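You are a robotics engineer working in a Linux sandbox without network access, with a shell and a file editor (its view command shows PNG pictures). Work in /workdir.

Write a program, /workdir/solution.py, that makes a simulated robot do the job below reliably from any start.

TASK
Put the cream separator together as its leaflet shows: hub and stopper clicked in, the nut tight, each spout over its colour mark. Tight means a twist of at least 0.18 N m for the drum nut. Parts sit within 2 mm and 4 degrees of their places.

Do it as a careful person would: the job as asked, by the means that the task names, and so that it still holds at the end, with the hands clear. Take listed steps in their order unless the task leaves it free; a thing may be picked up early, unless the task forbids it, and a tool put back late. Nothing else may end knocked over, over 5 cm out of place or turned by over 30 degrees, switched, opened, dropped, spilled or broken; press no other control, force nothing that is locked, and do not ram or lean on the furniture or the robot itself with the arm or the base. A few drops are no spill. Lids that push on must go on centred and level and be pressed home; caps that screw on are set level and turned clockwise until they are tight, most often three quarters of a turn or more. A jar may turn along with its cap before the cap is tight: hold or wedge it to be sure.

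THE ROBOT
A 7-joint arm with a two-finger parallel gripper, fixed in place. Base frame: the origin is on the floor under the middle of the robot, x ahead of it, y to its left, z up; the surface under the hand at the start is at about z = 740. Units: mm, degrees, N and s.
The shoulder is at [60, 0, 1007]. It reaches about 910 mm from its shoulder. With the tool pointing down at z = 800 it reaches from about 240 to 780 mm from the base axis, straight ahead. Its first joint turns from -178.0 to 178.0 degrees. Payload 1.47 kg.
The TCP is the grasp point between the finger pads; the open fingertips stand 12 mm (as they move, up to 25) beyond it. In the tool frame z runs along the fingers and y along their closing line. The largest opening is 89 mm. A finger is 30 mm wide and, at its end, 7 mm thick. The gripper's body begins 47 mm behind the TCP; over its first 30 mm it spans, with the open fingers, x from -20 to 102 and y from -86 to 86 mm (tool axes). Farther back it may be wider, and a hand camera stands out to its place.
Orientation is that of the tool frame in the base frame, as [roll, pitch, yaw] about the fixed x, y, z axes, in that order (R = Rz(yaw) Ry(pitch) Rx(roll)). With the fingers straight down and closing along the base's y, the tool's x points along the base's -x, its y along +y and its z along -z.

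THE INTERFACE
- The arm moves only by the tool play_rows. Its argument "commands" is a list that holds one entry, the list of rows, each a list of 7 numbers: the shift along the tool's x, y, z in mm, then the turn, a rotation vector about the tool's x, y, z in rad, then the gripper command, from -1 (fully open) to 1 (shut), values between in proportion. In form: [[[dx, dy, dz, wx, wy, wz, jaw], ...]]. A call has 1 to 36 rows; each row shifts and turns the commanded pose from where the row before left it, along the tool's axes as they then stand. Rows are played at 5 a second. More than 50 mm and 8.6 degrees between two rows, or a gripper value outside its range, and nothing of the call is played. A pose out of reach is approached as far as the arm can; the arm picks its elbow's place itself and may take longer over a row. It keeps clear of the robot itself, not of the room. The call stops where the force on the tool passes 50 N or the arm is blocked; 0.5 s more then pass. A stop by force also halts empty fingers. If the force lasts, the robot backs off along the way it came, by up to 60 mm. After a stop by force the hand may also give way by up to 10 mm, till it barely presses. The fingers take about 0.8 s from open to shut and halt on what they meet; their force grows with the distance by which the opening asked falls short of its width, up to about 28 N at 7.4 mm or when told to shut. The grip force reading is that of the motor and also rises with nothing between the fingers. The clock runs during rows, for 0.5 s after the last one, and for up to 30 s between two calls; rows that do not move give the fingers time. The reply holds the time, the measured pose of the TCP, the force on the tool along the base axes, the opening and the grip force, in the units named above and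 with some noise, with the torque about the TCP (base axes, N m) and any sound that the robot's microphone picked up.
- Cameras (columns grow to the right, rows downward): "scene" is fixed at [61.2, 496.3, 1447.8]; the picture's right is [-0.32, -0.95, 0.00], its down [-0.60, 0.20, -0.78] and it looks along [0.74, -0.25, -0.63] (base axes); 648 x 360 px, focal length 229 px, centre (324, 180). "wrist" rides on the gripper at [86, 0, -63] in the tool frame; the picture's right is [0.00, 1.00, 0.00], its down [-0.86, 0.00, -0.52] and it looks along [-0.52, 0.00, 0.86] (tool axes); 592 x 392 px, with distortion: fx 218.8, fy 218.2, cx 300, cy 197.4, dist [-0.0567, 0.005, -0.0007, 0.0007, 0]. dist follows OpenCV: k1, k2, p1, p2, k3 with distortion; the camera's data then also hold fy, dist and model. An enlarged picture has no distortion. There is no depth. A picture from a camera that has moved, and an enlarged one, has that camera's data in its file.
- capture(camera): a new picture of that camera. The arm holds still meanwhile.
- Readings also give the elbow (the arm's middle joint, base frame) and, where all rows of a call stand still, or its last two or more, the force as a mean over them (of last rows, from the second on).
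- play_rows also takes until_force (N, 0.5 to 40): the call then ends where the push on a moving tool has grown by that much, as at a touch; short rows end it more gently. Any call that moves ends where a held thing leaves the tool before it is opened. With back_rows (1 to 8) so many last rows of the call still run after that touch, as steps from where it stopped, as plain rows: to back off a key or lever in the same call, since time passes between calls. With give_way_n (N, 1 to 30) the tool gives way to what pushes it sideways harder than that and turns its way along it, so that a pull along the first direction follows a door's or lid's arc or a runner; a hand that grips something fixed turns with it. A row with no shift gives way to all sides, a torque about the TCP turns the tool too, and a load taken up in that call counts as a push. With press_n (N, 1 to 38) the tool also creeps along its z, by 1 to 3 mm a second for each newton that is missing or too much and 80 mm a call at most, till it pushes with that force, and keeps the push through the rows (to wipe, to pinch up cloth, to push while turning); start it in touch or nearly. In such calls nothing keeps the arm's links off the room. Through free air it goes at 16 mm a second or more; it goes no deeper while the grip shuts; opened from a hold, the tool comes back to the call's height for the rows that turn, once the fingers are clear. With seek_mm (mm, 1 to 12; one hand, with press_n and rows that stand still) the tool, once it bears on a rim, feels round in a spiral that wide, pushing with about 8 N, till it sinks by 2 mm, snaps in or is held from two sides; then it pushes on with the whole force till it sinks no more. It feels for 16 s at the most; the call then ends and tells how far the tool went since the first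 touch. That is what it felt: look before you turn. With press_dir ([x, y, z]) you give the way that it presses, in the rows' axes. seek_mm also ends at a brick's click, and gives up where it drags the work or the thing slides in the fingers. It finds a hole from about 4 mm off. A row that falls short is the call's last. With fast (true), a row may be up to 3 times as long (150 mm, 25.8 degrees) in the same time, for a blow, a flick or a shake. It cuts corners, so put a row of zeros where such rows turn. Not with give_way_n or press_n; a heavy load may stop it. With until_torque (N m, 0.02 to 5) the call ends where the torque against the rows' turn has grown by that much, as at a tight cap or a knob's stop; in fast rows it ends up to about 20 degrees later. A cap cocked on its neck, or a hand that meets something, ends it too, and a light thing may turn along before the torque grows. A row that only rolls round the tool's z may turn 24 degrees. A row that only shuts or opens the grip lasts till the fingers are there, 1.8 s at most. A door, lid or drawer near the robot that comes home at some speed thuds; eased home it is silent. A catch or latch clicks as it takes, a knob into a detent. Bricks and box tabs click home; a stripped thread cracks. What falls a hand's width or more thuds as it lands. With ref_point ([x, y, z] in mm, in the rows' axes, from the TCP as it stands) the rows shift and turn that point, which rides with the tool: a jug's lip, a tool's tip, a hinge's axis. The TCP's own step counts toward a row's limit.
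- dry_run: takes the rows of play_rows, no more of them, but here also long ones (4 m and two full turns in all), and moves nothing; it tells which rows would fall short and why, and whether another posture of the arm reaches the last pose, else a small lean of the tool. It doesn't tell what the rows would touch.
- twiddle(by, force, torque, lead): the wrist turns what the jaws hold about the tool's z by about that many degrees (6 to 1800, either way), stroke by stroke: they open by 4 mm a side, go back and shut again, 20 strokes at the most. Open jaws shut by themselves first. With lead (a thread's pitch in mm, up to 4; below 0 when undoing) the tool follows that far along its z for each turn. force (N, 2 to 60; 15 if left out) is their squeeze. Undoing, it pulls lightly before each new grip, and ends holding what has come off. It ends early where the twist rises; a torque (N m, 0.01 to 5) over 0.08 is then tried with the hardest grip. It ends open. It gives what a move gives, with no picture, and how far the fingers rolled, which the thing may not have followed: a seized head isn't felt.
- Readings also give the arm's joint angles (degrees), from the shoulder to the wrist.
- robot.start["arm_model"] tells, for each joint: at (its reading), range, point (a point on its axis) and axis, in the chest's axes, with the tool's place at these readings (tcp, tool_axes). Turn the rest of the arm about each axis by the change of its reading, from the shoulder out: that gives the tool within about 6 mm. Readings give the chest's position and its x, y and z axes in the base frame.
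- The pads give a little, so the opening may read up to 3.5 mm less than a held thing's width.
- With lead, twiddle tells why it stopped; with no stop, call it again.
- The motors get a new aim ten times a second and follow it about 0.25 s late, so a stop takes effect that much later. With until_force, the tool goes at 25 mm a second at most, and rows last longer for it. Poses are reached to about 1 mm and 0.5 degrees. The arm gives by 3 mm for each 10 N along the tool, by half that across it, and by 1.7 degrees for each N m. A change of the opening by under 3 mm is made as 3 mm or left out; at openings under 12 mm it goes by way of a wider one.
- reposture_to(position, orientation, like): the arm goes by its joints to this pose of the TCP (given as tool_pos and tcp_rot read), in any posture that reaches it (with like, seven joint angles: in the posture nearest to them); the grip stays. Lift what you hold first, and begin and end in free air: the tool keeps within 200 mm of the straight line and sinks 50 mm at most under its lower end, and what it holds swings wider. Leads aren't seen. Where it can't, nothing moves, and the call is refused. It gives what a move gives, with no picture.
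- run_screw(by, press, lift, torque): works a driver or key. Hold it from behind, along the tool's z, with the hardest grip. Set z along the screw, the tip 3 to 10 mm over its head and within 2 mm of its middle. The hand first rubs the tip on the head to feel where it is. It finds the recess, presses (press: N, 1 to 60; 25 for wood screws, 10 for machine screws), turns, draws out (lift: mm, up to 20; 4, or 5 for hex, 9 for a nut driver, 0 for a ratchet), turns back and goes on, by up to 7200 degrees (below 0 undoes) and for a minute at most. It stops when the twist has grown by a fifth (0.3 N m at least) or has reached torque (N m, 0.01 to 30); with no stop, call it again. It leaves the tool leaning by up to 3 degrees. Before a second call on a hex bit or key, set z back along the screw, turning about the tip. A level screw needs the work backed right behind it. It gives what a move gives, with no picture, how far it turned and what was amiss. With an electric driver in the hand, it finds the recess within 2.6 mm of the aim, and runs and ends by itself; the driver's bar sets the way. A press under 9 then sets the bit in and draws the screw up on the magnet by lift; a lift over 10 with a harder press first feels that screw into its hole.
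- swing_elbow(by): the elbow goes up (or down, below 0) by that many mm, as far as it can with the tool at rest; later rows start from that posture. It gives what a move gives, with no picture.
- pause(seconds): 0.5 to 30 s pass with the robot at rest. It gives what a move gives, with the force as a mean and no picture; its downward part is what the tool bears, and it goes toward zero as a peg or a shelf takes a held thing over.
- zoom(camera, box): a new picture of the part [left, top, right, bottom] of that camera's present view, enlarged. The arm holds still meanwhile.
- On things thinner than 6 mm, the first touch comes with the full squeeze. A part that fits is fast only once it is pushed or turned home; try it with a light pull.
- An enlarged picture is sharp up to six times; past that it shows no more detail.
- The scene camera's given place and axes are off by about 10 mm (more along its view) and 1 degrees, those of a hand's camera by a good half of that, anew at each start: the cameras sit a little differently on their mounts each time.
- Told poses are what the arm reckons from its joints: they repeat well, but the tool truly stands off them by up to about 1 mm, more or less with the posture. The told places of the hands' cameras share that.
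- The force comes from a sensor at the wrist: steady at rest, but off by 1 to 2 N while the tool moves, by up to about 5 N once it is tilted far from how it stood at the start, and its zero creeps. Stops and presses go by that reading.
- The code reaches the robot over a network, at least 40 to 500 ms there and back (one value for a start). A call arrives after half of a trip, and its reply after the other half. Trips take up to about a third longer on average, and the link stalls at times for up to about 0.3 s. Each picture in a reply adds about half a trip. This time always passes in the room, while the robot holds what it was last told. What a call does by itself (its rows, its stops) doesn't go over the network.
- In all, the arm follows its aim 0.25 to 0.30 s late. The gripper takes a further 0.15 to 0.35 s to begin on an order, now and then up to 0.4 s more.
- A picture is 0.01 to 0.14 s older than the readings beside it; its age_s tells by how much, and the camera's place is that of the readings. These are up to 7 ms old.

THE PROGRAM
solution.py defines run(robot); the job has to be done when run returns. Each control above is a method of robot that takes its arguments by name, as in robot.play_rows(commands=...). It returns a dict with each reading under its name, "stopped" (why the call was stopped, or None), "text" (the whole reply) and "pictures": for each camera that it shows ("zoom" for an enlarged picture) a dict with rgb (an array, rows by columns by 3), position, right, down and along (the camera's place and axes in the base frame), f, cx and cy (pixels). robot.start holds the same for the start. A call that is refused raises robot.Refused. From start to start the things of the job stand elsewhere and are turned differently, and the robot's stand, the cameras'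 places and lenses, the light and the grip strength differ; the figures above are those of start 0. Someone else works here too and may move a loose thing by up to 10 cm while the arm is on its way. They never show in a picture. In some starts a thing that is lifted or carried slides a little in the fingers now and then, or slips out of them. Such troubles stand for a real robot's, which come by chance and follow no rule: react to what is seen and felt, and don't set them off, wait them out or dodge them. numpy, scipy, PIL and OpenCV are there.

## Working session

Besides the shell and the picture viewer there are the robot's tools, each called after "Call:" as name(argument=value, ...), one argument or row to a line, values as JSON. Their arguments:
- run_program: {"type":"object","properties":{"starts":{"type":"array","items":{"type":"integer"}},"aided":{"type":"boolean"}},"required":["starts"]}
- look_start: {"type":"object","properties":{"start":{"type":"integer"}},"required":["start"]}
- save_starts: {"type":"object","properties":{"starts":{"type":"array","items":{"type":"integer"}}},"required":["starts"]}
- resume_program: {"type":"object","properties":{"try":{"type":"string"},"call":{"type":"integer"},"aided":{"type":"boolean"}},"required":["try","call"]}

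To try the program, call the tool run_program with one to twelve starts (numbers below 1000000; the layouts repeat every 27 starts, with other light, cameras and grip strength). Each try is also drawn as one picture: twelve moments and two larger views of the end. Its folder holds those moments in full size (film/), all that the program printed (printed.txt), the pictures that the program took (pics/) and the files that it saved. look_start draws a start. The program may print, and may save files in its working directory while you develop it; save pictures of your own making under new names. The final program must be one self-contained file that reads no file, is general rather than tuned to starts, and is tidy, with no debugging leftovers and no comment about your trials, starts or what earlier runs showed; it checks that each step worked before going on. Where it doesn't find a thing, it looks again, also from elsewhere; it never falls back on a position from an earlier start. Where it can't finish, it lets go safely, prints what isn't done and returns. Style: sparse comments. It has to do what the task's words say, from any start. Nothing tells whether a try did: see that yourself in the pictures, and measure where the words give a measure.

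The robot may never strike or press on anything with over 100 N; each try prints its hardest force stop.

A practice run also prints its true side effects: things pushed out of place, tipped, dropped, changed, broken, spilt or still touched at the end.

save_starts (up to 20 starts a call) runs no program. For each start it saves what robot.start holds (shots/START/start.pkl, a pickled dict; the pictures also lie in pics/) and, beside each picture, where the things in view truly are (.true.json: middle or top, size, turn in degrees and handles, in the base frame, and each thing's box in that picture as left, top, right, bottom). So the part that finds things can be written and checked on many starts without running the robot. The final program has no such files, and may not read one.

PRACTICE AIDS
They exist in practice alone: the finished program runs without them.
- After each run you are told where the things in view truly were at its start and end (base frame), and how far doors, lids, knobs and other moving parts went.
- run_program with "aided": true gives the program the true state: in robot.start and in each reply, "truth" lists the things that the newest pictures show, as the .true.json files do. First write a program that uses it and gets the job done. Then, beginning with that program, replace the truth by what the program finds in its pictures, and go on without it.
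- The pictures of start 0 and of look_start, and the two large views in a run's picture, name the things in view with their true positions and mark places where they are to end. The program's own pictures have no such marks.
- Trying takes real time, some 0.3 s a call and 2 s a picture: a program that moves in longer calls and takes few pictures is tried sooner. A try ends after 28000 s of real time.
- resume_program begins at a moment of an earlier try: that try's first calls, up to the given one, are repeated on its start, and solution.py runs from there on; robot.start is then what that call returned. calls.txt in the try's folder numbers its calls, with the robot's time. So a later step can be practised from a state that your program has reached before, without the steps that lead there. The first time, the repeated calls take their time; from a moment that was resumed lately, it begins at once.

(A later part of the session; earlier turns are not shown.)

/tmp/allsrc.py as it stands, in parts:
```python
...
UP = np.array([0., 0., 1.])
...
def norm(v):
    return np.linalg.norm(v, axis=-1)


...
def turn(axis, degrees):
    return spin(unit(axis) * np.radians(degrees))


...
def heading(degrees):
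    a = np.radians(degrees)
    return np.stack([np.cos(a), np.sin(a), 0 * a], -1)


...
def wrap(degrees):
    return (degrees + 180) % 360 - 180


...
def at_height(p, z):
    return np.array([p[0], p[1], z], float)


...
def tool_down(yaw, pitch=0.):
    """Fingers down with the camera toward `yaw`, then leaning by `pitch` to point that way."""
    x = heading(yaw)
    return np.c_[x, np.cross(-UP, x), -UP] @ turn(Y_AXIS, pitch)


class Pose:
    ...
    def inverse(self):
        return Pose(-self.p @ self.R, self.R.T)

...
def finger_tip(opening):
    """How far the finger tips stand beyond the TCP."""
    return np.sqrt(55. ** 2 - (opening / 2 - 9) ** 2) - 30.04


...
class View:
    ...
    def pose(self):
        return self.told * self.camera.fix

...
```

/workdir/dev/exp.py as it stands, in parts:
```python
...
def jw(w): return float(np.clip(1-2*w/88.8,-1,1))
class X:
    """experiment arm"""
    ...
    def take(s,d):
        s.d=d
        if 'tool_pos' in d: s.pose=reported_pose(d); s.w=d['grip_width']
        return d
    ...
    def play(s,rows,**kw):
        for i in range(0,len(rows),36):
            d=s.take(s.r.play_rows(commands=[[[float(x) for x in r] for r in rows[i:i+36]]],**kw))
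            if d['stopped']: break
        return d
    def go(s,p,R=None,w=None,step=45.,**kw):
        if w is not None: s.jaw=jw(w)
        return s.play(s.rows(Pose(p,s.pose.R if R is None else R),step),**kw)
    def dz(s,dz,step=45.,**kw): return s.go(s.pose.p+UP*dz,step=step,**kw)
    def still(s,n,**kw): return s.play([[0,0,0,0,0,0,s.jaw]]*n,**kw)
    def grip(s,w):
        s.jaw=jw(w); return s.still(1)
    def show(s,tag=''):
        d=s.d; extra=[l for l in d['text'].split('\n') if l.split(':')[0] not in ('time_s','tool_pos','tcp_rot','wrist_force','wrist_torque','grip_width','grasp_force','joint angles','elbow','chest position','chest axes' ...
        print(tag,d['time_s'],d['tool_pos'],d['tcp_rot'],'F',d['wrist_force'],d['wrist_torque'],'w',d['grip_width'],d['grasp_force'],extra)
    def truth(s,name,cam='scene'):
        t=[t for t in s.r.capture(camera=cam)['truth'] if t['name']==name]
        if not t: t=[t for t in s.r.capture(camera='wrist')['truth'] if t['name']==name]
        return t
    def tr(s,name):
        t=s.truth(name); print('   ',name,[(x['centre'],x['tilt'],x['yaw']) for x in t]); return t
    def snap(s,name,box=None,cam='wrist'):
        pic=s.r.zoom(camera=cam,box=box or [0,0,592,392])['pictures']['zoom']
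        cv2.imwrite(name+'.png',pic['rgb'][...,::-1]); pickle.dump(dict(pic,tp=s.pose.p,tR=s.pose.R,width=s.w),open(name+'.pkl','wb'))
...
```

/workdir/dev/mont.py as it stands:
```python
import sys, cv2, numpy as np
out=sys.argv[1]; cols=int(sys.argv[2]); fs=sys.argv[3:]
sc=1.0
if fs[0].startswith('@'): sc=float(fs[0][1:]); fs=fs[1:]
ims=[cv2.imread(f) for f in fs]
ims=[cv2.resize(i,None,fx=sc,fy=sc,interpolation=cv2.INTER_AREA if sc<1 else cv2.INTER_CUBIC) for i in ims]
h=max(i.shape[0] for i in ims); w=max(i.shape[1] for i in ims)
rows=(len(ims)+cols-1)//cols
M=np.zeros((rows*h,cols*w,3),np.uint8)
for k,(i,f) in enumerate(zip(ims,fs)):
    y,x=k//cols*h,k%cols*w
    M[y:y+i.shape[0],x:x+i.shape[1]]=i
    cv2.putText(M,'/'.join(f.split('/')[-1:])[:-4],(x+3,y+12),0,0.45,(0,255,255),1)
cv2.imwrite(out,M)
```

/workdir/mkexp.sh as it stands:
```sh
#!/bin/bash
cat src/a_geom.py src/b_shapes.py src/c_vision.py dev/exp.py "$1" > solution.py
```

View /tmp/m.png

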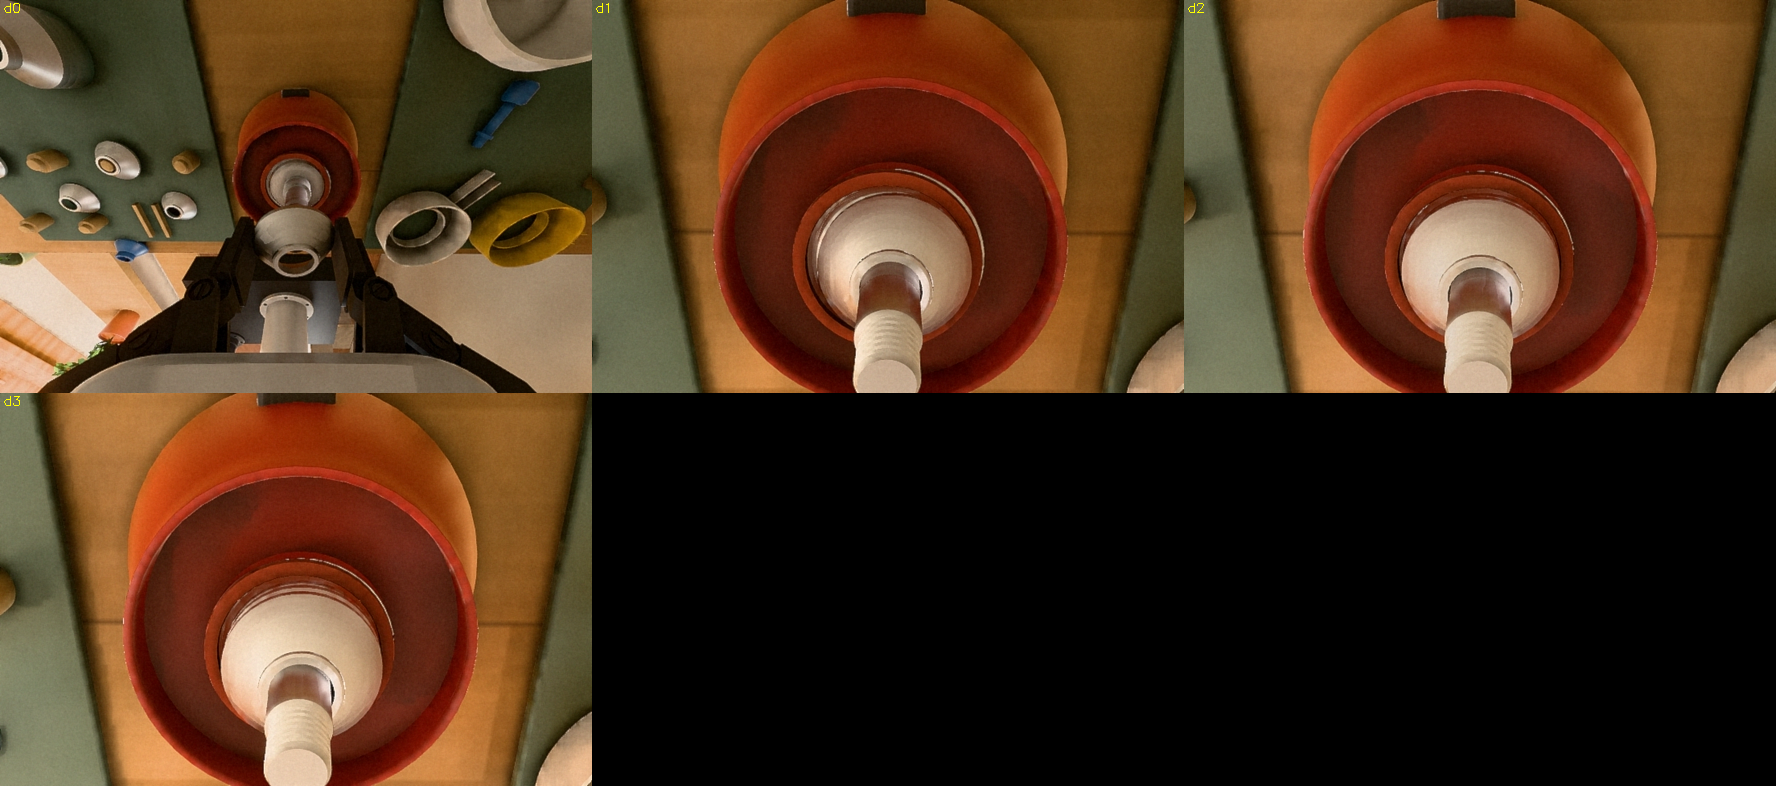

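```bash
cd /workdir && cat > /tmp/e.py <<'E'
def run(robot):
    a=X(robot); a.sc=robot.capture(camera='scene')['pictures']['scene']
    H=np.array(a.tr('drum hub')[0]['centre'])*[1,1,0]+[.4,-.3,0]
    def near(name,c): return min((np.array(t['centre']) for t in a.truth(name)),key=lambda p:norm(p-c))
    def carry(c,R,w0,dz,w1,name):
        for k in range(3):
            a.go(at_height(near(name,c),960),R,w=w0); c=near(name,c); p=c+R[:,2]*(dz-finger_tip(w1))
            a.go(p-R[:,2]*50); a.go(p,step=3,until_force=3); a.show('down')
            a.grip(0); a.show('grip'); held=a.pose.inverse()*Pose(c,R@tool_down(0).T)
            a.dz(15,step=8); a.go(at_height(c,960)); a.show('lift')
            if a.w>5: return held
            a.grip(w0)
    for i,(c,yaw) in enumerate((([390,239,759],90),([357,150,759],90))):
        h=carry(np.array(c,float),tool_down(yaw),60,10,50,'cone disc'); base=h.p[2]+9
        a.go(H+[0,0,960],tool_down(0)); a.go(H+[0,0,904+base-6],step=20)
        a.go(H+[0,0,860],step=3,until_force=3,give_way_n=1); a.show('touch'); print('   base at',a.pose.p[2]-base-824)
        a.grip(60); a.go(H+[0,0,915]); a.grip(23); a.go(H+[0,0,860],step=3,until_force=3); print('   top',a.pose.p[2]-25-824); a.go(H+[0,0,960]); print('   ',[(t['centre'],t['tilt']) for t in a.truth('cone disc','wrist') if t['centre'][2]>800])
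    h=carry(np.array([264,266,758.]),tool_down(0,15),40,-4,25,'long necked disc'); base=h.p[2]+12
    a.go(H+[0,0,970],tool_down(0)); a.tr('long necked disc'); a.snap('b0',[100,130,492,390])
    t=a.truth('long necked disc')[0]; e=(H-t['centre'])*[1,1,0]; base=a.pose.p[2]-t['centre'][2]+12
    a.go(H+e+[0,0,904+base-6],step=20)
    a.go(H+e+[0,0,860],step=3,until_force=3,give_way_n=1); a.show('touch'); print('   base at',a.pose.p[2]-base-824); a.grip(40); a.go(H+[0,0,960]); a.tr('long necked disc')
    h=carry(np.array([541,211,777.]),tool_down(0),76,5,62,'drum hood'); base=h.p[2]+27
    a.go(H+[0,0,980],tool_down(0)); a.tr('drum hood'); a.snap('h0'); a.go(H+[0,0,904+base-20],step=20)
    a.go(H+[0,0,860],step=3,until_force=3); a.show('touch'); print('   base at',a.pose.p[2]-base-824); a.grip(76); a.go(H+[0,0,960]); a.tr('drum hood'); a.snap('h1',[148,98,444,294])
    a.go([300,64,880],tool_down(0)); a.snap('n0',[148,98,444,294]); a.tr('drum nut')
E
./mkexp.sh /tmp/e.py
```

```text
(no output)
```

Call:
resume_program(
  try="runs/020_start20",
  call=156,
  aided=true,
)

```text
start 20: the program ran to its end; ended at 353 s after 82 calls; force stops 1, the hardest at 50 N; side effects: none; picture: runs/021_start20/film.png
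truly, at the start (base frame, mm): separator housing middle [435.0, -27.0, 790.0], turned -88.0 degrees; rubber gasket middle [330.0, 200.0, 760.0], turned -91.0 degrees; cone disc middle [432.0, 370.0, 767.0], turned -90.0 degrees; cone disc middle [370.0, 290.0, 759.0], turned 76.0 degrees; cone disc middle [431.0, 198.0, 767.0], turned -90.0 degrees; cone disc middle [430.0, 112.0, 767.0], turned -90.0 degrees; cone disc middle [357.0, 150.0, 759.0], turned 134.0 degrees; long necked disc middle [264.0, 266.0, 758.0], turned -140.0 degrees; drum hood middle [541.0, 211.0, 777.0], turned -90.0 degrees; skim milk spout middle [351.0, -225.0, 771.0], turned 48.0 degrees; cream spout middle [324.0, -386.0, 771.0], turned -10.0 degrees; float chamber middle [601.0, 356.0, 765.0], turned 69.0 degrees; hollow float middle [473.0, -483.0, 754.0], turned 1.0 degrees; milk bowl middle [601.0, -207.0, 781.0], turned -90.0 degrees; drum hub middle [540.0, 116.0, 790.0], turned -90.0 degrees; drum nut middle [280.0, 64.0, 751.0], turned -168.0 degrees
truly, at the end (base frame, mm): separator housing middle [435.0, -27.0, 790.0], turned -88.0 degrees; rubber gasket middle [435.0, -27.0, 834.0], turned -95.0 degrees; drum hood middle [436.0, -27.0, 863.0], turned -91.0 degrees; skim milk spout middle [351.0, -225.0, 771.0], turned 48.0 degrees; cream spout middle [324.0, -386.0, 771.0], turned -10.0 degrees; float chamber middle [606.0, 366.0, 764.0], turned 67.0 degrees; hollow float middle [473.0, -483.0, 754.0], turned 1.0 degrees; milk bowl middle [601.0, -207.0, 781.0], turned -90.0 degrees; drum hub middle [434.0, -27.0, 864.0], turned -90.0 degrees; drum nut middle [280.0, 64.0, 751.0], turned -168.0 degrees; milk stopper middle [484.0, -252.0, 760.0], turned 97.0 degrees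; drum board middle [443.0, 243.0, 758.0], turned -91.0 degrees; spout board middle [426.0, -306.0, 752.0], turned -90.0 degrees
, -28.0, 844.0], 0), ([435.0, -27.0, 864.0], 0)]
down 300.6 [256.8, 268.4, 783.5] [179.9, -14.8, 0.0] F [-0.2, -0.3, 0.2] [0.04, -0.02, 0.02] w 39.6 0.0 []
grip 301.8 [256.7, 269.1, 784.9] [179.8, -14.8, -0.1] F [-1.5, -0.6, 3.9] [0.02, 0.07, 0.02] w 25.2 28.3 ['mean force: [-0.78, -0.65, 1.44]', 'stops so far: 1, the hardest at 50 N', 'stopped in row 1: the force on the tool passed its limit at 50 N (the readings are from after the stop); the commanded pose is now the measured one']
lift 305.1 [263.6, 268.8, 959.3] [179.8, -14.8, -0.1] F [-0.2, -0.3, 0.0] [0.05, -0.02, 0.02] w 0.0 22.6 ['stops so far: 1, the hardest at 50 N']
down 313.1 [256.9, 269.5, 785.4] [179.9, -15.0, -0.1] F [-0.3, -0.5, 0.3] [0.07, -0.03, 0.03] w 40.0 0.1 ['stops so far: 1, the hardest at 50 N']
grip 314.5 [256.8, 269.6, 785.4] [179.9, -15.0, -0.1] F [-0.3, -0.3, 0.5] [0.04, -0.02, 0.02] w 25.2 27.9 ['mean force: [-0.25, -0.36, 0.34]', 'stops so far: 1, the hardest at 50 N']
lift 317.0 [263.5, 267.8, 960.1] [-180.0, -15.0, -0.2] F [-0.1, -0.1, 0.1] [0.02, 0.0, 0.01] w 25.2 28.0 ['stops so far: 1, the hardest at 50 N']
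    long necked disc [([436.0, -25.0, 942.0], 1, -136.0)]
touch 323.9 [433.1, -29.8, 931.3] [179.9, 0.0, 0.0] F [-0.3, 0.4, 0.4] [0.06, -0.04, 0.01] w 25.2 28.1 ['stops so far: 1, the hardest at 50 N', "stopped in row 5: the force on the tool changed by as much as was asked; the commanded pose now lies on the row's line, as far along as the tool got"]
   base at 66.69999999999993
    long necked disc [([435.0, -26.0, 896.0], 34, -139.0)]
down 335.7 [542.9, 209.5, 792.3] [179.9, 0.0, 0.0] F [-0.2, -0.5, 0.2] [0.08, -0.02, 0.01] w 76.0 0.1 ['stops so far: 1, the hardest at 50 N']
grip 337.6 [543.0, 210.5, 792.3] [-180.0, 0.0, 0.0] F [-0.2, -0.2, 0.2] [0.03, -0.06, 0.02] w 62.0 27.8 ['mean force: [-0.22, -0.26, 0.22]', 'stops so far: 1, the hardest at 50 N']
lift 340.2 [542.9, 211.0, 958.9] [179.9, 0.1, 0.0] F [-0.4, -0.2, -1.0] [0.04, -0.05, 0.0] w 62.0 27.4 ['stops so far: 1, the hardest at 50 N']
    drum hood [([435.0, -27.0, 965.0], 0, -91.0)]
touch 348.1 [435.2, -27.2, 878.2] [-179.9, -0.1, 0.1] F [-0.6, -0.2, 0.6] [0.06, -0.04, 0.01] w 62.0 28.0 ['stops so far: 1, the hardest at 50 N', "stopped in row 18: the force on the tool changed by as much as was asked; the commanded pose now lies on the row's line, as far along as the tool got"]
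   base at 11.900000000000091
    drum hood [([436.0, -27.0, 863.0], 0, -91.0)]
    drum nut [([280.0, 64.0, 751.0], 18, -168.0)]
```

```bash
cd /workdir/runs/021_start20 && python ../../dev/mont.py /tmp/m.png 2 b0.png h0.png h1.png n0.png; tail -1 calls.txt; cut -c1-170 printed.txt | head -22
```

```text
238 352.8 s capture
    drum hub [([434.0, -27.0, 864.0], 0, -90.0)]
down 244.6 [389.8, 237.6, 771.5] [180.0, -0.2, 90.0] F [-0.2, -0.5, 1.1] [0.05, -0.02, 0.0] w 59.6 0.4 []
grip 246.2 [390.2, 238.0, 773.3] [179.9, -0.1, 90.0] F [-0.4, -0.3, 4.9] [0.03, 0.06, -0.01] w 49.6 25.9 ['mean force: [-0.52, -0.47, 4.32]']
lift 249.5 [390.8, 238.1, 959.4] [180.0, -0.1, 90.0] F [0.0, -0.4, -0.1] [0.07, 0.0, 0.0] w 49.6 25.9 []
touch 256.6 [434.7, -26.8, 892.8] [179.8, 0.0, 0.0] F [0.0, -0.4, 0.2] [0.03, -0.02, 0.0] w 48.8 24.2 ["stopped in row 12: the force on the tool changed by as much as was
   base at 45.50039262591997
   top 43.0
    [([434.0, -28.0, 854.0], 0), ([434.0, -27.0, 859.0], 0), ([434.0, -27.0, 849.0], 0), ([434.0, -28.0, 844.0], 0)]
down 273.0 [359.4, 151.5, 772.1] [-179.8, 0.1, 89.8] F [-0.1, -0.2, 0.2] [0.04, -0.02, 0.0] w 59.6 0.1 []
grip 275.0 [360.0, 151.7, 773.5] [-180.0, 0.0, 89.8] F [-1.4, -0.5, 5.0] [0.07, -0.01, 0.02] w 48.4 27.9 ['mean force: [-1.1, -0.56, 3.77]']
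lift 277.7 [358.0, 151.8, 960.3] [-180.0, 0.0, 89.8] F [-0.2, -0.3, 0.2] [0.05, -0.03, 0.0] w 48.4 27.7 []
touch 284.7 [434.1, -27.2, 892.5] [179.9, 0.1, 0.3] F [-0.1, -0.1, 0.0] [0.03, -0.01, 0.01] w 48.4 26.7 ["stopped in row 12: the force on the tool changed by as much as w
   base at 45.0
   top 48.10000000000002
    [([434.0, -28.0, 854.0], 0), ([434.0, -27.0, 859.0], 0), ([434.0, -27.0, 849.0], 0), ([434.0, -28.0, 844.0], 0), ([435.0, -27.0, 864.0], 0)]
down 300.6 [256.8, 268.4, 783.5] [179.9, -14.8, 0.0] F [-0.2, -0.3, 0.2] [0.04, -0.02, 0.02] w 39.6 0.0 []
grip 301.8 [256.7, 269.1, 784.9] [179.8, -14.8, -0.1] F [-1.5, -0.6, 3.9] [0.02, 0.07, 0.02] w 25.2 28.3 ['mean force: [-0.78, -0.65, 1.44]', 'stops so far: 1, the hardes
lift 305.1 [263.6, 268.8, 959.3] [179.8, -14.8, -0.1] F [-0.2, -0.3, 0.0] [0.05, -0.02, 0.02] w 0.0 22.6 ['stops so far: 1, the hardest at 50 N']
down 313.1 [256.9, 269.5, 785.4] [179.9, -15.0, -0.1] F [-0.3, -0.5, 0.3] [0.07, -0.03, 0.03] w 40.0 0.1 ['stops so far: 1, the hardest at 50 N']
grip 314.5 [256.8, 269.6, 785.4] [179.9, -15.0, -0.1] F [-0.3, -0.3, 0.5] [0.04, -0.02, 0.02] w 25.2 27.9 ['mean force: [-0.25, -0.36, 0.34]', 'stops so far: 1, the harde
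lift 317.0 [263.5, 267.8, 960.1] [-180.0, -15.0, -0.2] F [-0.1, -0.1, 0.1] [0.02, 0.0, 0.01] w 25.2 28.0 ['stops so far: 1, the hardest at 50 N']
    long necked disc [([436.0, -25.0, 942.0], 1, -136.0)]
```

View /tmp/m.png

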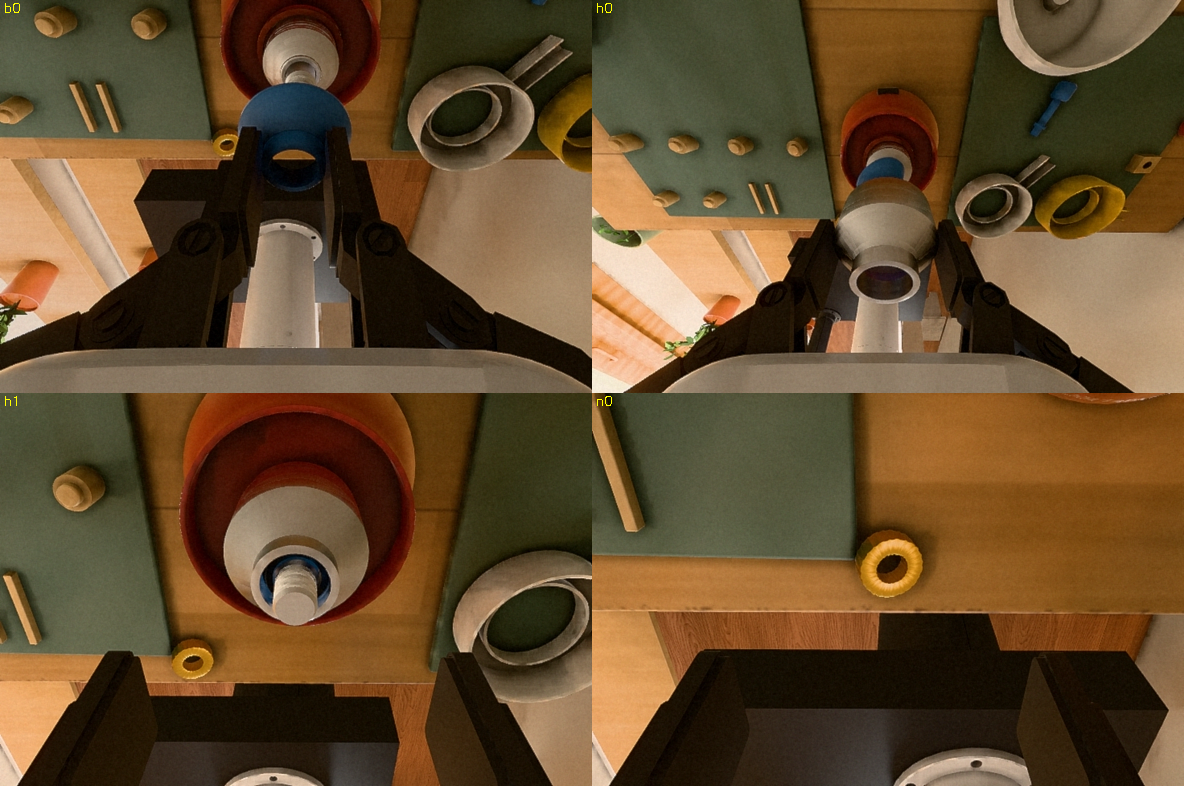

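```bash
cd /workdir
cat > /tmp/e.py <<'E'
def run(robot):
    a=X(robot); a.sc=robot.capture(camera='scene')['pictures']['scene']
    H=np.array(a.tr('drum hub')[0]['centre'])*[1,1,0]+[.4,-.3,0]
    R=tool_down(80,18)
    for k in range(3):
        a.go([280,64,880],R,w=48); c=np.array(a.tr('drum nut')[0]['centre']); p=c+R[:,2]*(3-finger_tip(34))
        a.go(p-R[:,2]*50); a.go(p,step=3,until_force=3); a.show('down'); a.grip(0); a.show('grip'); a.dz(15,step=8); a.go(at_height(c,960)); a.show('lift')
        if a.w>5: break
    a.go(H+[0,0,960],tool_down(140)); t=a.tr('drum nut')[0]; a.snap('n1',[100,130,492,390]); e=(H-t['centre'])*[1,1,0]; base=a.pose.p[2]-t['centre'][2]+6
    a.go(H+e+[0,0,904+base+10],step=20); a.tr('drum nut'); a.snap('n2',[100,130,492,390]); a.dz(-28,step=2,until_force=3); a.show('touch'); print('   base at',a.pose.p[2]-base-824); a.tr('drum nut')
    a.still(4,press_n=5); a.show('press')
    for k in range(6):
        a.play([[0,0,0,0,0,np.radians(12),1]]*4,press_n=5,until_torque=.3); a.show('roll'); print('   base at',a.pose.p[2]-base-824); a.tr('drum nut'); a.tr('drum hub')
E
./mkexp.sh /tmp/e.py
```

```text
(no output)
```

Call:
resume_program(
  try="runs/021_start20",
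  call=238,
  aided=true,
)

```text
start 20: the program ran to its end; ended at 385 s after 36 calls; force stops 0; side effects: sep top disc on the floor; sep nut is still touched; picture: runs/022_start20/film.png
truly, at the start (base frame, mm): separator housing middle [435.0, -27.0, 790.0], turned -88.0 degrees; rubber gasket middle [330.0, 200.0, 760.0], turned -91.0 degrees; cone disc middle [432.0, 370.0, 767.0], turned -90.0 degrees; cone disc middle [370.0, 290.0, 759.0], turned 76.0 degrees; cone disc middle [431.0, 198.0, 767.0], turned -90.0 degrees; cone disc middle [430.0, 112.0, 767.0], turned -90.0 degrees; cone disc middle [357.0, 150.0, 759.0], turned 134.0 degrees; long necked disc middle [264.0, 266.0, 758.0], turned -140.0 degrees; drum hood middle [541.0, 211.0, 777.0], turned -90.0 degrees; skim milk spout middle [351.0, -225.0, 771.0], turned 48.0 degrees; cream spout middle [324.0, -386.0, 771.0], turned -10.0 degrees; float chamber middle [601.0, 356.0, 765.0], turned 69.0 degrees; hollow float middle [473.0, -483.0, 754.0], turned 1.0 degrees; milk bowl middle [601.0, -207.0, 781.0], turned -90.0 degrees; drum hub middle [540.0, 116.0, 790.0], turned -90.0 degrees; drum nut middle [280.0, 64.0, 751.0], turned -168.0 degrees
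truly, at the end (base frame, mm): separator housing middle [435.0, -27.0, 790.0], turned -88.0 degrees; rubber gasket middle [435.0, -27.0, 834.0], turned -95.0 degrees; cone disc middle [435.0, -27.0, 864.0], turned 44.0 degrees; drum hood middle [436.0, -27.0, 863.0], turned -91.0 degrees; skim milk spout middle [351.0, -225.0, 771.0], turned 48.0 degrees; cream spout middle [324.0, -386.0, 771.0], turned -10.0 degrees; float chamber middle [606.0, 366.0, 764.0], turned 67.0 degrees; hollow float middle [473.0, -483.0, 754.0], turned 1.0 degrees; milk bowl middle [601.0, -207.0, 781.0], turned -90.0 degrees; drum hub middle [434.0, -27.0, 864.0], turned -90.0 degrees; drum nut middle [434.0, -27.0, 904.0], turned -34.0 degrees; milk stopper middle [484.0, -252.0, 760.0], turned 97.0 degrees; drum board middle [443.0, 243.0, 758.0], turned -91.0 degrees; spout board middle [426.0, -306.0, 752.0], turned -90.0 degrees; separator leaflet middle [809.0, 171.0, 873.0], turned -88.0 degrees
    drum hub [([434.0, -27.0, 864.0], 0, -90.0)]
    drum nut [([280.0, 64.0, 751.0], 18, -168.0)]
down 361.9 [278.0, 57.4, 771.2] [-179.9, -17.9, 79.8] F [-0.1, -0.3, 0.1] [0.05, -0.02, 0.03] w 48.4 0.1 []
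grip 363.9 [278.0, 57.5, 771.0] [-179.9, -17.9, 79.8] F [0.0, -0.5, 0.0] [0.07, -0.01, 0.02] w 34.0 28.0 ['mean force: [-0.02, -0.5, 0.05]']
lift 366.4 [279.8, 63.9, 960.6] [-179.9, -17.8, 79.9] F [0.4, -0.7, -0.4] [0.09, 0.04, 0.04] w 34.0 28.1 []
    drum nut [([435.0, -28.0, 940.0], 1, -108.0)]
    drum nut [([432.0, -26.0, 919.0], 1, -108.0)]
touch 372.6 [433.1, -25.9, 930.5] [179.9, 0.0, 139.9] F [-0.2, -0.6, 0.4] [0.04, -0.05, 0.0] w 34.0 27.5 ["stopped in row 7: the force on the tool changed by as much as was asked; the commanded pose now lies on the row's line, as far along as the tool got"]
   base at 80.39999999999998
    drum nut [([433.0, -26.0, 910.0], 1, -108.0)]
press 374.2 [433.3, -25.8, 930.5] [179.9, 0.1, 139.9] F [-2.0, -0.6, 4.7] [0.01, -0.03, -0.01] w 34.0 28.0 ['mean force: [-1.77, -0.65, 3.85]']
roll 375.7 [434.5, -27.0, 926.2] [-179.8, 0.2, 91.5] F [2.2, -3.1, -0.2] [0.01, -0.05, 0.01] w 34.0 27.8 []
   base at 76.10000000000002
    drum nut [([434.0, -27.0, 906.0], 3, -154.0)]
    drum hub [([434.0, -27.0, 864.0], 0, -90.0)]
roll 377.5 [434.5, -27.3, 925.3] [180.0, -0.1, 43.6] F [1.7, -4.5, 4.8] [0.06, 0.06, 0.04] w 34.0 27.6 []
   base at 75.19999999999993
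    drum nut [([434.0, -27.0, 905.0], 0, 158.0)]
    drum hub [([434.0, -27.0, 864.0], 0, -90.0)]
roll 379.3 [434.5, -27.3, 925.1] [180.0, -0.2, -4.5] F [2.3, -4.6, 2.7] [0.02, -0.09, 0.03] w 34.0 28.1 []
   base at 75.0
    drum nut [([434.0, -27.0, 905.0], 0, 110.0)]
    drum hub [([434.0, -27.0, 864.0], 0, -90.0)]
roll 381.1 [434.5, -27.4, 924.9] [-179.9, 0.0, -52.4] F [1.3, -4.5, 4.4] [-0.09, -0.03, 0.03] w 34.0 28.8 []
   base at 74.79999999999995
    drum nut [([434.0, -27.0, 904.0], 0, 62.0)]
    drum hub [([434.0, -27.0, 864.0], 0, -90.0)]
roll 382.9 [434.3, -27.4, 924.7] [-179.9, 0.1, -100.4] F [1.0, -4.9, 4.7] [-0.03, -0.11, 0.03] w 34.0 27.6 []
   base at 74.60000000000002
    drum nut [([434.0, -27.0, 904.0], 0, 14.0)]
    drum hub [([434.0, -27.0, 864.0], 0, -90.0)]
roll 384.7 [434.3, -27.4, 924.5] [-179.9, 0.1, -148.3] F [1.1, -4.8, 4.5] [-0.1, -0.14, 0.04] w 34.0 28.2 []
   base at 74.39999999999998
    drum nut [([434.0, -27.0, 904.0], 0, -34.0)]
    drum hub [([434.0, -27.0, 864.0], 0, -90.0)]
```

```bash
cd /workdir/runs/022_start20 && tail -1 calls.txt; sed "s/'stops so far[^']*'//" printed.txt | cut -c1-250
```

```text
274 385.0 s capture
    drum hub [([434.0, -27.0, 864.0], 0, -90.0)]
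    drum nut [([280.0, 64.0, 751.0], 18, -168.0)]
down 361.9 [278.0, 57.4, 771.2] [-179.9, -17.9, 79.8] F [-0.1, -0.3, 0.1] [0.05, -0.02, 0.03] w 48.4 0.1 []
grip 363.9 [278.0, 57.5, 771.0] [-179.9, -17.9, 79.8] F [0.0, -0.5, 0.0] [0.07, -0.01, 0.02] w 34.0 28.0 ['mean force: [-0.02, -0.5, 0.05]']
lift 366.4 [279.8, 63.9, 960.6] [-179.9, -17.8, 79.9] F [0.4, -0.7, -0.4] [0.09, 0.04, 0.04] w 34.0 28.1 []
    drum nut [([435.0, -28.0, 940.0], 1, -108.0)]
    drum nut [([432.0, -26.0, 919.0], 1, -108.0)]
touch 372.6 [433.1, -25.9, 930.5] [179.9, 0.0, 139.9] F [-0.2, -0.6, 0.4] [0.04, -0.05, 0.0] w 34.0 27.5 ["stopped in row 7: the force on the tool changed by as much as was asked; the commanded pose now lies on the row's line, as far along as the too
   base at 80.39999999999998
    drum nut [([433.0, -26.0, 910.0], 1, -108.0)]
press 374.2 [433.3, -25.8, 930.5] [179.9, 0.1, 139.9] F [-2.0, -0.6, 4.7] [0.01, -0.03, -0.01] w 34.0 28.0 ['mean force: [-1.77, -0.65, 3.85]']
roll 375.7 [434.5, -27.0, 926.2] [-179.8, 0.2, 91.5] F [2.2, -3.1, -0.2] [0.01, -0.05, 0.01] w 34.0 27.8 []
   base at 76.10000000000002
    drum nut [([434.0, -27.0, 906.0], 3, -154.0)]
    drum hub [([434.0, -27.0, 864.0], 0, -90.0)]
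roll 377.5 [434.5, -27.3, 925.3] [180.0, -0.1, 43.6] F [1.7, -4.5, 4.8] [0.06, 0.06, 0.04] w 34.0 27.6 []
   base at 75.19999999999993
    drum nut [([434.0, -27.0, 905.0], 0, 158.0)]
    drum hub [([434.0, -27.0, 864.0], 0, -90.0)]
roll 379.3 [434.5, -27.3, 925.1] [180.0, -0.2, -4.5] F [2.3, -4.6, 2.7] [0.02, -0.09, 0.03] w 34.0 28.1 []
   base at 75.0
    drum nut [([434.0, -27.0, 905.0], 0, 110.0)]
    drum hub [([434.0, -27.0, 864.0], 0, -90.0)]
roll 381.1 [434.5, -27.4, 924.9] [-179.9, 0.0, -52.4] F [1.3, -4.5, 4.4] [-0.09, -0.03, 0.03] w 34.0 28.8 []
   base at 74.79999999999995
    drum nut [([434.0, -27.0, 904.0], 0, 62.0)]
    drum hub [([434.0, -27.0, 864.0], 0, -90.0)]
roll 382.9 [434.3, -27.4, 924.7] [-179.9, 0.1, -100.4] F [1.0, -4.9, 4.7] [-0.03, -0.11, 0.03] w 34.0 27.6 []
   base at 74.60000000000002
    drum nut [([434.0, -27.0, 904.0], 0, 14.0)]
    drum hub [([434.0, -27.0, 864.0], 0, -90.0)]
roll 384.7 [434.3, -27.4, 924.5] [-179.9, 0.1, -148.3] F [1.1, -4.8, 4.5] [-0.1, -0.14, 0.04] w 34.0 28.2 []
   base at 74.39999999999998
    drum nut [([434.0, -27.0, 904.0], 0, -34.0)]
    drum hub [([434.0, -27.0, 864.0], 0, -90.0)]
```

```bash
cd /workdir/runs/022_start20 && ls film pics | head -60; python ../../dev/mont.py /tmp/m.png 3 n1.png n2.png pics/$(ls pics | grep wrist | tail -1) ../021_start20/h0.png ../021_start20/h1.png pics/$(ls pics | grep scene.png | head -1)
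```

```text
film:
00_233s.png
01_260s.png
02_307s.png
03_343s.png
04_353s.png
05_369s.png
06_376s.png
07_378s.png
08_380s.png
09_381s.png
10_385s.png
11_385s.png

pics:
281_scene.json
281_scene.png
282_scene.json
282_scene.png
283_scene.json
283_scene.png
285_scene.json
285_scene.png
292_scene.json
292_scene.png
293_zoom.json
293_zoom.png
295_scene.json
295_scene.png
296_zoom.json
296_zoom.png
298_scene.json
298_scene.png
301_scene.json
301_scene.png
302_scene.json
302_scene.png
304_scene.json
304_scene.png
305_scene.json
305_scene.png
307_scene.json
307_scene.png
308_scene.json
308_scene.png
310_scene.json
310_scene.png
311_scene.json
311_scene.png
313_scene.json
313_scene.png
314_scene.json
314_scene.png
316_scene.json
316_scene.png
317_scene.json
317_scene.pngTraceback (most recent call last):
  File "/workdir/runs/022_start20/../../dev/mont.py", line 6, in <module>
    ims=[cv2.resize(i,None,fx=sc,fy=sc,interpolation=cv2.INTER_AREA if sc<1 else cv2.INTER_CUBIC) for i in ims]
         ~~~~~~~~~~^^^^^^^^^^^^^^^^^^^^^^^^^^^^^^^^^^^^^^^^^^^^^^^^^^^^^^^^^^^^^^^^^^^^^^^^^^^^^^
cv2.error: OpenCV(4.12.0) /io/opencv/modules/imgproc/src/resize.cpp:4208: error: (-215:Assertion failed) !ssize.empty() in function 'resize'
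```

View /workdir/runs/022_start20/film.png

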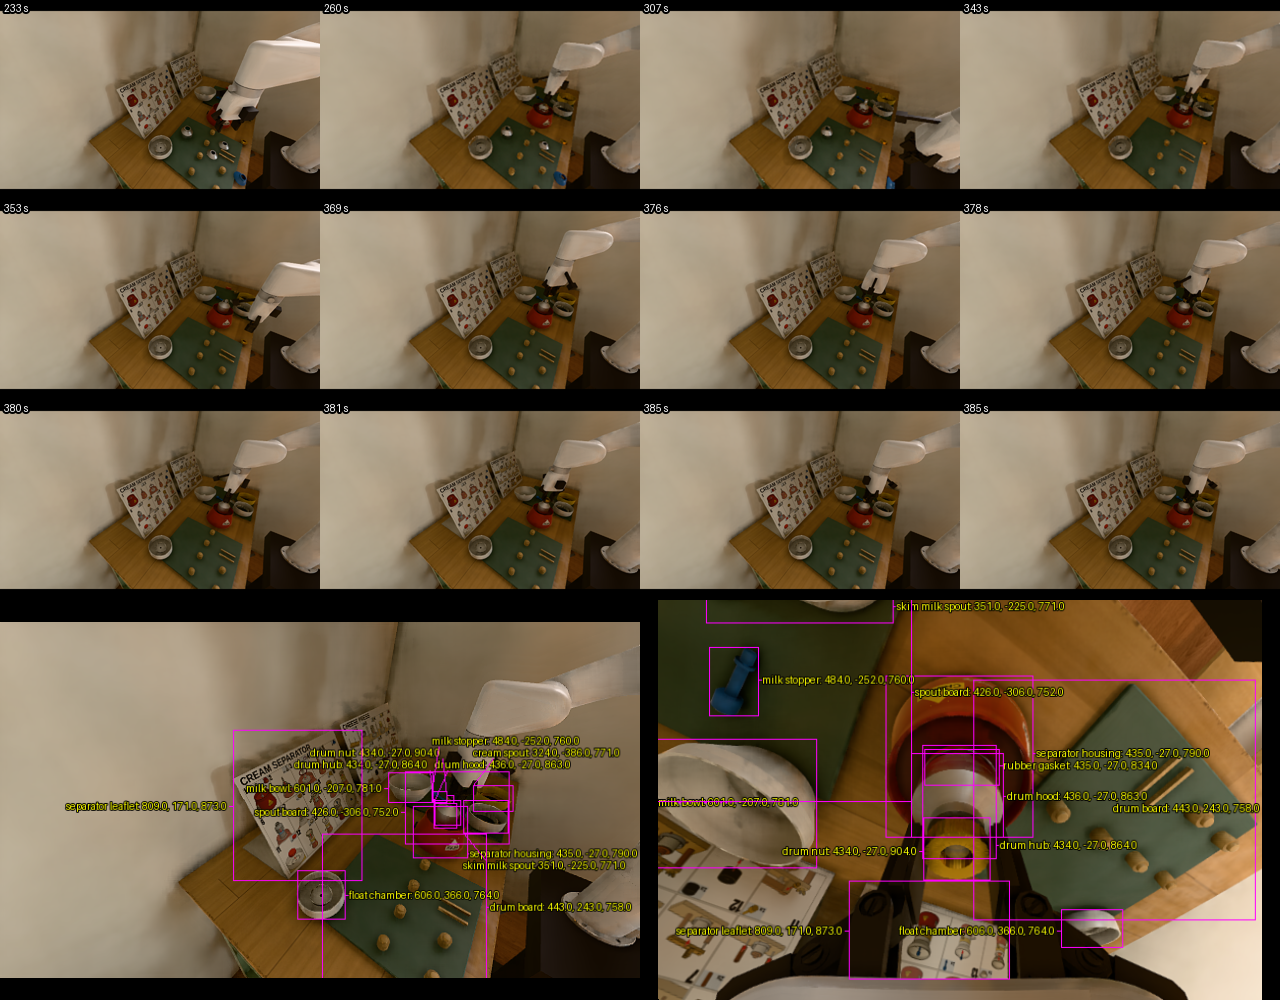

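```bash
cd /workdir && cat > /tmp/e.py <<'E'
def run(robot):
    a=X(robot); a.sc=robot.capture(camera='scene')['pictures']['scene']
    a.grip(44); a.go(a.pose.p,tool_down(0)); a.grip(0); a.show('regrip')
    for k in range(4):
        a.take(robot.twiddle(by=1800,force=15,torque=.3,lead=1.5)); a.show('twiddle'); a.tr('drum nut'); a.tr('drum hub'); a.tr('separator housing')
        if 'twist' in a.d['text'] or 'torque' in a.d['text'].replace('wrist_torque',''): break
    a.jaw=jw(44); a.go(a.pose.p,tool_down(60)); a.grip(0); a.show('regrip')
    for k in range(4):
        a.play([[0,0,0,0,0,np.radians(3),1]]*4,until_torque=.3); a.show('roll'); a.tr('drum nut'); a.tr('drum hub'); a.tr('separator housing')
    a.grip(50); a.dz(60)
E
./mkexp.sh /tmp/e.py
```

```text
(no output)
```

Call:
resume_program(
  try="runs/022_start20",
  call=274,
  aided=true,
)

```text
start 20: the program ran to its end; ended at 548 s after 32 calls; force stops 0; side effects: sep top disc on the floor; picture: runs/023_start20/film.png
truly, at the start (base frame, mm): separator housing middle [435.0, -27.0, 790.0], turned -88.0 degrees; rubber gasket middle [330.0, 200.0, 760.0], turned -91.0 degrees; cone disc middle [432.0, 370.0, 767.0], turned -90.0 degrees; cone disc middle [370.0, 290.0, 759.0], turned 76.0 degrees; cone disc middle [431.0, 198.0, 767.0], turned -90.0 degrees; cone disc middle [430.0, 112.0, 767.0], turned -90.0 degrees; cone disc middle [357.0, 150.0, 759.0], turned 134.0 degrees; long necked disc middle [264.0, 266.0, 758.0], turned -140.0 degrees; drum hood middle [541.0, 211.0, 777.0], turned -90.0 degrees; skim milk spout middle [351.0, -225.0, 771.0], turned 48.0 degrees; cream spout middle [324.0, -386.0, 771.0], turned -10.0 degrees; float chamber middle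 [601.0, 356.0, 765.0], turned 69.0 degrees; hollow float middle [473.0, -483.0, 754.0], turned 1.0 degrees; milk bowl middle [601.0, -207.0, 781.0], turned -90.0 degrees; drum hub middle [540.0, 116.0, 790.0], turned -90.0 degrees; drum nut middle [280.0, 64.0, 751.0], turned -168.0 degrees
truly, at the end (base frame, mm): separator housing middle [434.0, -27.0, 790.0], turned -88.0 degrees; rubber gasket middle [435.0, -27.0, 834.0], turned -95.0 degrees; long necked disc middle [-345.0, 268.0, 12.0], turned -148.0 degrees; drum hood middle [436.0, -27.0, 863.0], turned -91.0 degrees; skim milk spout middle [351.0, -225.0, 771.0], turned 48.0 degrees; cream spout middle [324.0, -386.0, 771.0], turned -10.0 degrees; float chamber middle [606.0, 366.0, 764.0], turned 67.0 degrees; hollow float middle [473.0, -483.0, 754.0], turned 1.0 degrees; milk bowl middle [601.0, -207.0, 781.0], turned -90.0 degrees; drum hub middle [434.0, -27.0, 864.0], turned -90.0 degrees; drum nut middle [434.0, -27.0, 896.0], turned -177.0 degrees; milk stopper middle [484.0, -252.0, 760.0], turned 97.0 degrees; drum board middle [443.0, 243.0, 758.0], turned -91.0 degrees; spout board middle [426.0, -306.0, 752.0], turned -90.0 degrees; separator leaflet middle [809.0, 171.0, 873.0], turned -88.0 degrees
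regrip 393.8 [433.7, -27.4, 922.8] [179.9, 0.3, 0.3] F [-1.0, -4.3, 0.6] [0.06, -0.06, 0.0] w 33.2 27.5 ['mean force: [-0.68, -3.05, 0.48]']
twiddle 459.6 [435.1, -27.1, 917.7] [-179.7, 0.5, -160.2] F [-0.1, -0.4, 0.1] [0.07, -0.01, 0.0] w 50.8 0.0 ['mean force: [-0.03, -0.49, 0.01]', 'fingers rolled: 1060.0', 'strokes: 7']
    drum nut [([434.0, -27.0, 900.0], 0, -14.0)]
    drum hub [([434.0, -27.0, 864.0], 0, -90.0)]
    separator housing [([435.0, -27.0, 790.0], 0, -88.0)]
twiddle 531.6 [434.2, -27.7, 914.8] [-179.7, -0.4, -79.6] F [-0.1, -0.5, 0.1] [0.08, -0.02, 0.0] w 50.0 0.0 ['mean force: [-0.1, -0.38, 0.13]', 'fingers rolled: 849.0', 'strokes: 7', 'stopped: the twist at the wrist rose to the torque asked for']
    drum nut [([434.0, -27.0, 896.0], 0, -172.0)]
    drum hub [([434.0, -27.0, 864.0], 0, -90.0)]
    separator housing [([434.0, -27.0, 790.0], 0, -88.0)]
regrip 538.8 [434.3, -27.3, 914.8] [179.9, 0.0, 60.1] F [-1.5, 1.7, 0.6] [0.07, -0.04, -0.01] w 33.6 27.8 ['mean force: [-0.74, 0.56, 0.39]']
roll 539.8 [434.1, -27.5, 914.8] [179.9, 0.0, 58.7] F [-0.7, -0.6, 0.1] [0.1, 0.0, -0.16] w 33.6 27.9 ['stopped in row 2: the torque grew by the amount asked; the commanded pose is now the measured one']
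    drum nut [([434.0, -27.0, 896.0], 0, -173.0)]
    drum hub [([434.0, -27.0, 864.0], 0, -90.0)]
    separator housing [([434.0, -27.0, 790.0], 0, -88.0)]
roll 541.4 [434.2, -27.5, 914.8] [179.9, 0.0, 57.5] F [0.1, -0.2, 0.2] [0.06, 0.01, -0.15] w 33.6 28.1 ['stopped in row 3: the torque grew by the amount asked; the commanded pose is now the measured one']
    drum nut [([434.0, -27.0, 896.0], 0, -175.0)]
    drum hub [([434.0, -27.0, 864.0], 0, -90.0)]
    separator housing [([434.0, -27.0, 790.0], 0, -88.0)]
roll 542.9 [434.2, -27.5, 914.8] [179.9, -0.1, 56.4] F [0.0, -0.4, 0.2] [0.09, -0.02, -0.17] w 33.6 27.5 ['stopped in row 3: the torque grew by the amount asked; the commanded pose is now the measured one']
    drum nut [([434.0, -27.0, 896.0], 0, -175.0)]
    drum hub [([434.0, -27.0, 864.0], 0, -90.0)]
    separator housing [([434.0, -27.0, 790.0], 0, -88.0)]
roll 544.5 [434.2, -27.5, 914.8] [180.0, -0.1, 55.7] F [-0.2, -0.2, 0.1] [0.09, -0.04, -0.14] w 33.6 28.4 ['stopped in row 3: the torque grew by the amount asked; the commanded pose is now the measured one']
    drum nut [([434.0, -27.0, 896.0], 0, -177.0)]
    drum hub [([434.0, -27.0, 864.0], 0, -90.0)]
    separator housing [([434.0, -27.0, 790.0], 0, -88.0)]
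```

```bash
cd /workdir/runs/023_start20 && tail -1 calls.txt; sed "s/'stops so far[^']*'//" printed.txt | cut -c1-450
```

```text
306 547.5 s play_rows
regrip 393.8 [433.7, -27.4, 922.8] [179.9, 0.3, 0.3] F [-1.0, -4.3, 0.6] [0.06, -0.06, 0.0] w 33.2 27.5 ['mean force: [-0.68, -3.05, 0.48]']
twiddle 459.6 [435.1, -27.1, 917.7] [-179.7, 0.5, -160.2] F [-0.1, -0.4, 0.1] [0.07, -0.01, 0.0] w 50.8 0.0 ['mean force: [-0.03, -0.49, 0.01]', 'fingers rolled: 1060.0', 'strokes: 7']
    drum nut [([434.0, -27.0, 900.0], 0, -14.0)]
    drum hub [([434.0, -27.0, 864.0], 0, -90.0)]
    separator housing [([435.0, -27.0, 790.0], 0, -88.0)]
twiddle 531.6 [434.2, -27.7, 914.8] [-179.7, -0.4, -79.6] F [-0.1, -0.5, 0.1] [0.08, -0.02, 0.0] w 50.0 0.0 ['mean force: [-0.1, -0.38, 0.13]', 'fingers rolled: 849.0', 'strokes: 7', 'stopped: the twist at the wrist rose to the torque asked for']
    drum nut [([434.0, -27.0, 896.0], 0, -172.0)]
    drum hub [([434.0, -27.0, 864.0], 0, -90.0)]
    separator housing [([434.0, -27.0, 790.0], 0, -88.0)]
regrip 538.8 [434.3, -27.3, 914.8] [179.9, 0.0, 60.1] F [-1.5, 1.7, 0.6] [0.07, -0.04, -0.01] w 33.6 27.8 ['mean force: [-0.74, 0.56, 0.39]']
roll 539.8 [434.1, -27.5, 914.8] [179.9, 0.0, 58.7] F [-0.7, -0.6, 0.1] [0.1, 0.0, -0.16] w 33.6 27.9 ['stopped in row 2: the torque grew by the amount asked; the commanded pose is now the measured one']
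    drum nut [([434.0, -27.0, 896.0], 0, -173.0)]
    drum hub [([434.0, -27.0, 864.0], 0, -90.0)]
    separator housing [([434.0, -27.0, 790.0], 0, -88.0)]
roll 541.4 [434.2, -27.5, 914.8] [179.9, 0.0, 57.5] F [0.1, -0.2, 0.2] [0.06, 0.01, -0.15] w 33.6 28.1 ['stopped in row 3: the torque grew by the amount asked; the commanded pose is now the measured one']
    drum nut [([434.0, -27.0, 896.0], 0, -175.0)]
    drum hub [([434.0, -27.0, 864.0], 0, -90.0)]
    separator housing [([434.0, -27.0, 790.0], 0, -88.0)]
roll 542.9 [434.2, -27.5, 914.8] [179.9, -0.1, 56.4] F [0.0, -0.4, 0.2] [0.09, -0.02, -0.17] w 33.6 27.5 ['stopped in row 3: the torque grew by the amount asked; the commanded pose is now the measured one']
    drum nut [([434.0, -27.0, 896.0], 0, -175.0)]
    drum hub [([434.0, -27.0, 864.0], 0, -90.0)]
    separator housing [([434.0, -27.0, 790.0], 0, -88.0)]
roll 544.5 [434.2, -27.5, 914.8] [180.0, -0.1, 55.7] F [-0.2, -0.2, 0.1] [0.09, -0.04, -0.14] w 33.6 28.4 ['stopped in row 3: the torque grew by the amount asked; the commanded pose is now the measured one']
    drum nut [([434.0, -27.0, 896.0], 0, -177.0)]
    drum hub [([434.0, -27.0, 864.0], 0, -90.0)]
    separator housing [([434.0, -27.0, 790.0], 0, -88.0)]
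```

```bash
cd /workdir
cat > /tmp/e.py <<'E'
def run(robot):
    a=X(robot); a.sc=robot.capture(camera='scene')['pictures']['scene']
    H=np.array([434.4,-27.3,0])
    a.go(H+[0,0,915],tool_down(60)); a.grip(0); a.show('regrip')
    for k in range(8):
        a.play([[0,0,0,0,0,np.radians(1),1]]+[[0,0,0,0,0,0,1]]*2); print(a.d['tcp_rot'][2],a.d['wrist_torque'],a.truth('drum nut')[0]['yaw'],a.truth('separator housing')[0]['yaw'],'heard' in a.d['text'])
    a.grip(50); a.dz(60)
    def near(name): return a.truth(name)[0]
    def wall(name,base,z,b0,b1,turnby,R=None,err=[0,0,0]):
        for k in range(3):
            t=near(name); c=np.array(t['centre'])
            if 'spout' in name: c=c-27.5*heading(t['yaw']-90)
            g=c+55.5*heading(b0)
            a.go(at_height(g,1000),tool_down(b0-90 if abs(wrap(b0-90))<100 else b0+90),w=22)
            a.go(at_height(g,830+25)); a.go(at_height(g,z+25),step=4,until_force=3); a.show('down'); a.grip(0); a.show('grip'); held=a.pose.inverse()*Pose(at_height(c,750)); a.dz(15,step=8); a.go(at_height(g,1000)); a.show('lift')
            if a.w>2: break
        def at(z):
            T=Pose(H+err+UP*z,turn(UP,turnby))*held.inverse(); return T.p,T.R
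        a.go(*at(950)); t=a.tr(name)[0]; c=np.array(t['centre'])
        a.go(*at(base+16),step=15); a.tr(name); a.snap(name[:4]+'0'); a.go(*at(base-5),step=2,until_force=3); a.show('touch'); print('   base at',(a.pose*held).p[2]-740); a.tr(name)
        a.grip(20); a.dz(70,step=20); a.tr(name); a.snap(name[:4]+'1')
    wall('skim milk spout',830,772,90,0,130-(48-90)-0,err=[0,0,0]) if False else None
    wall('skim milk spout',830,772,90,0,-100)
    wall('cream spout',866,772,90,0,-60,err=[2,0,0])
E
./mkexp.sh /tmp/e.py
```

```text
(no output)
```

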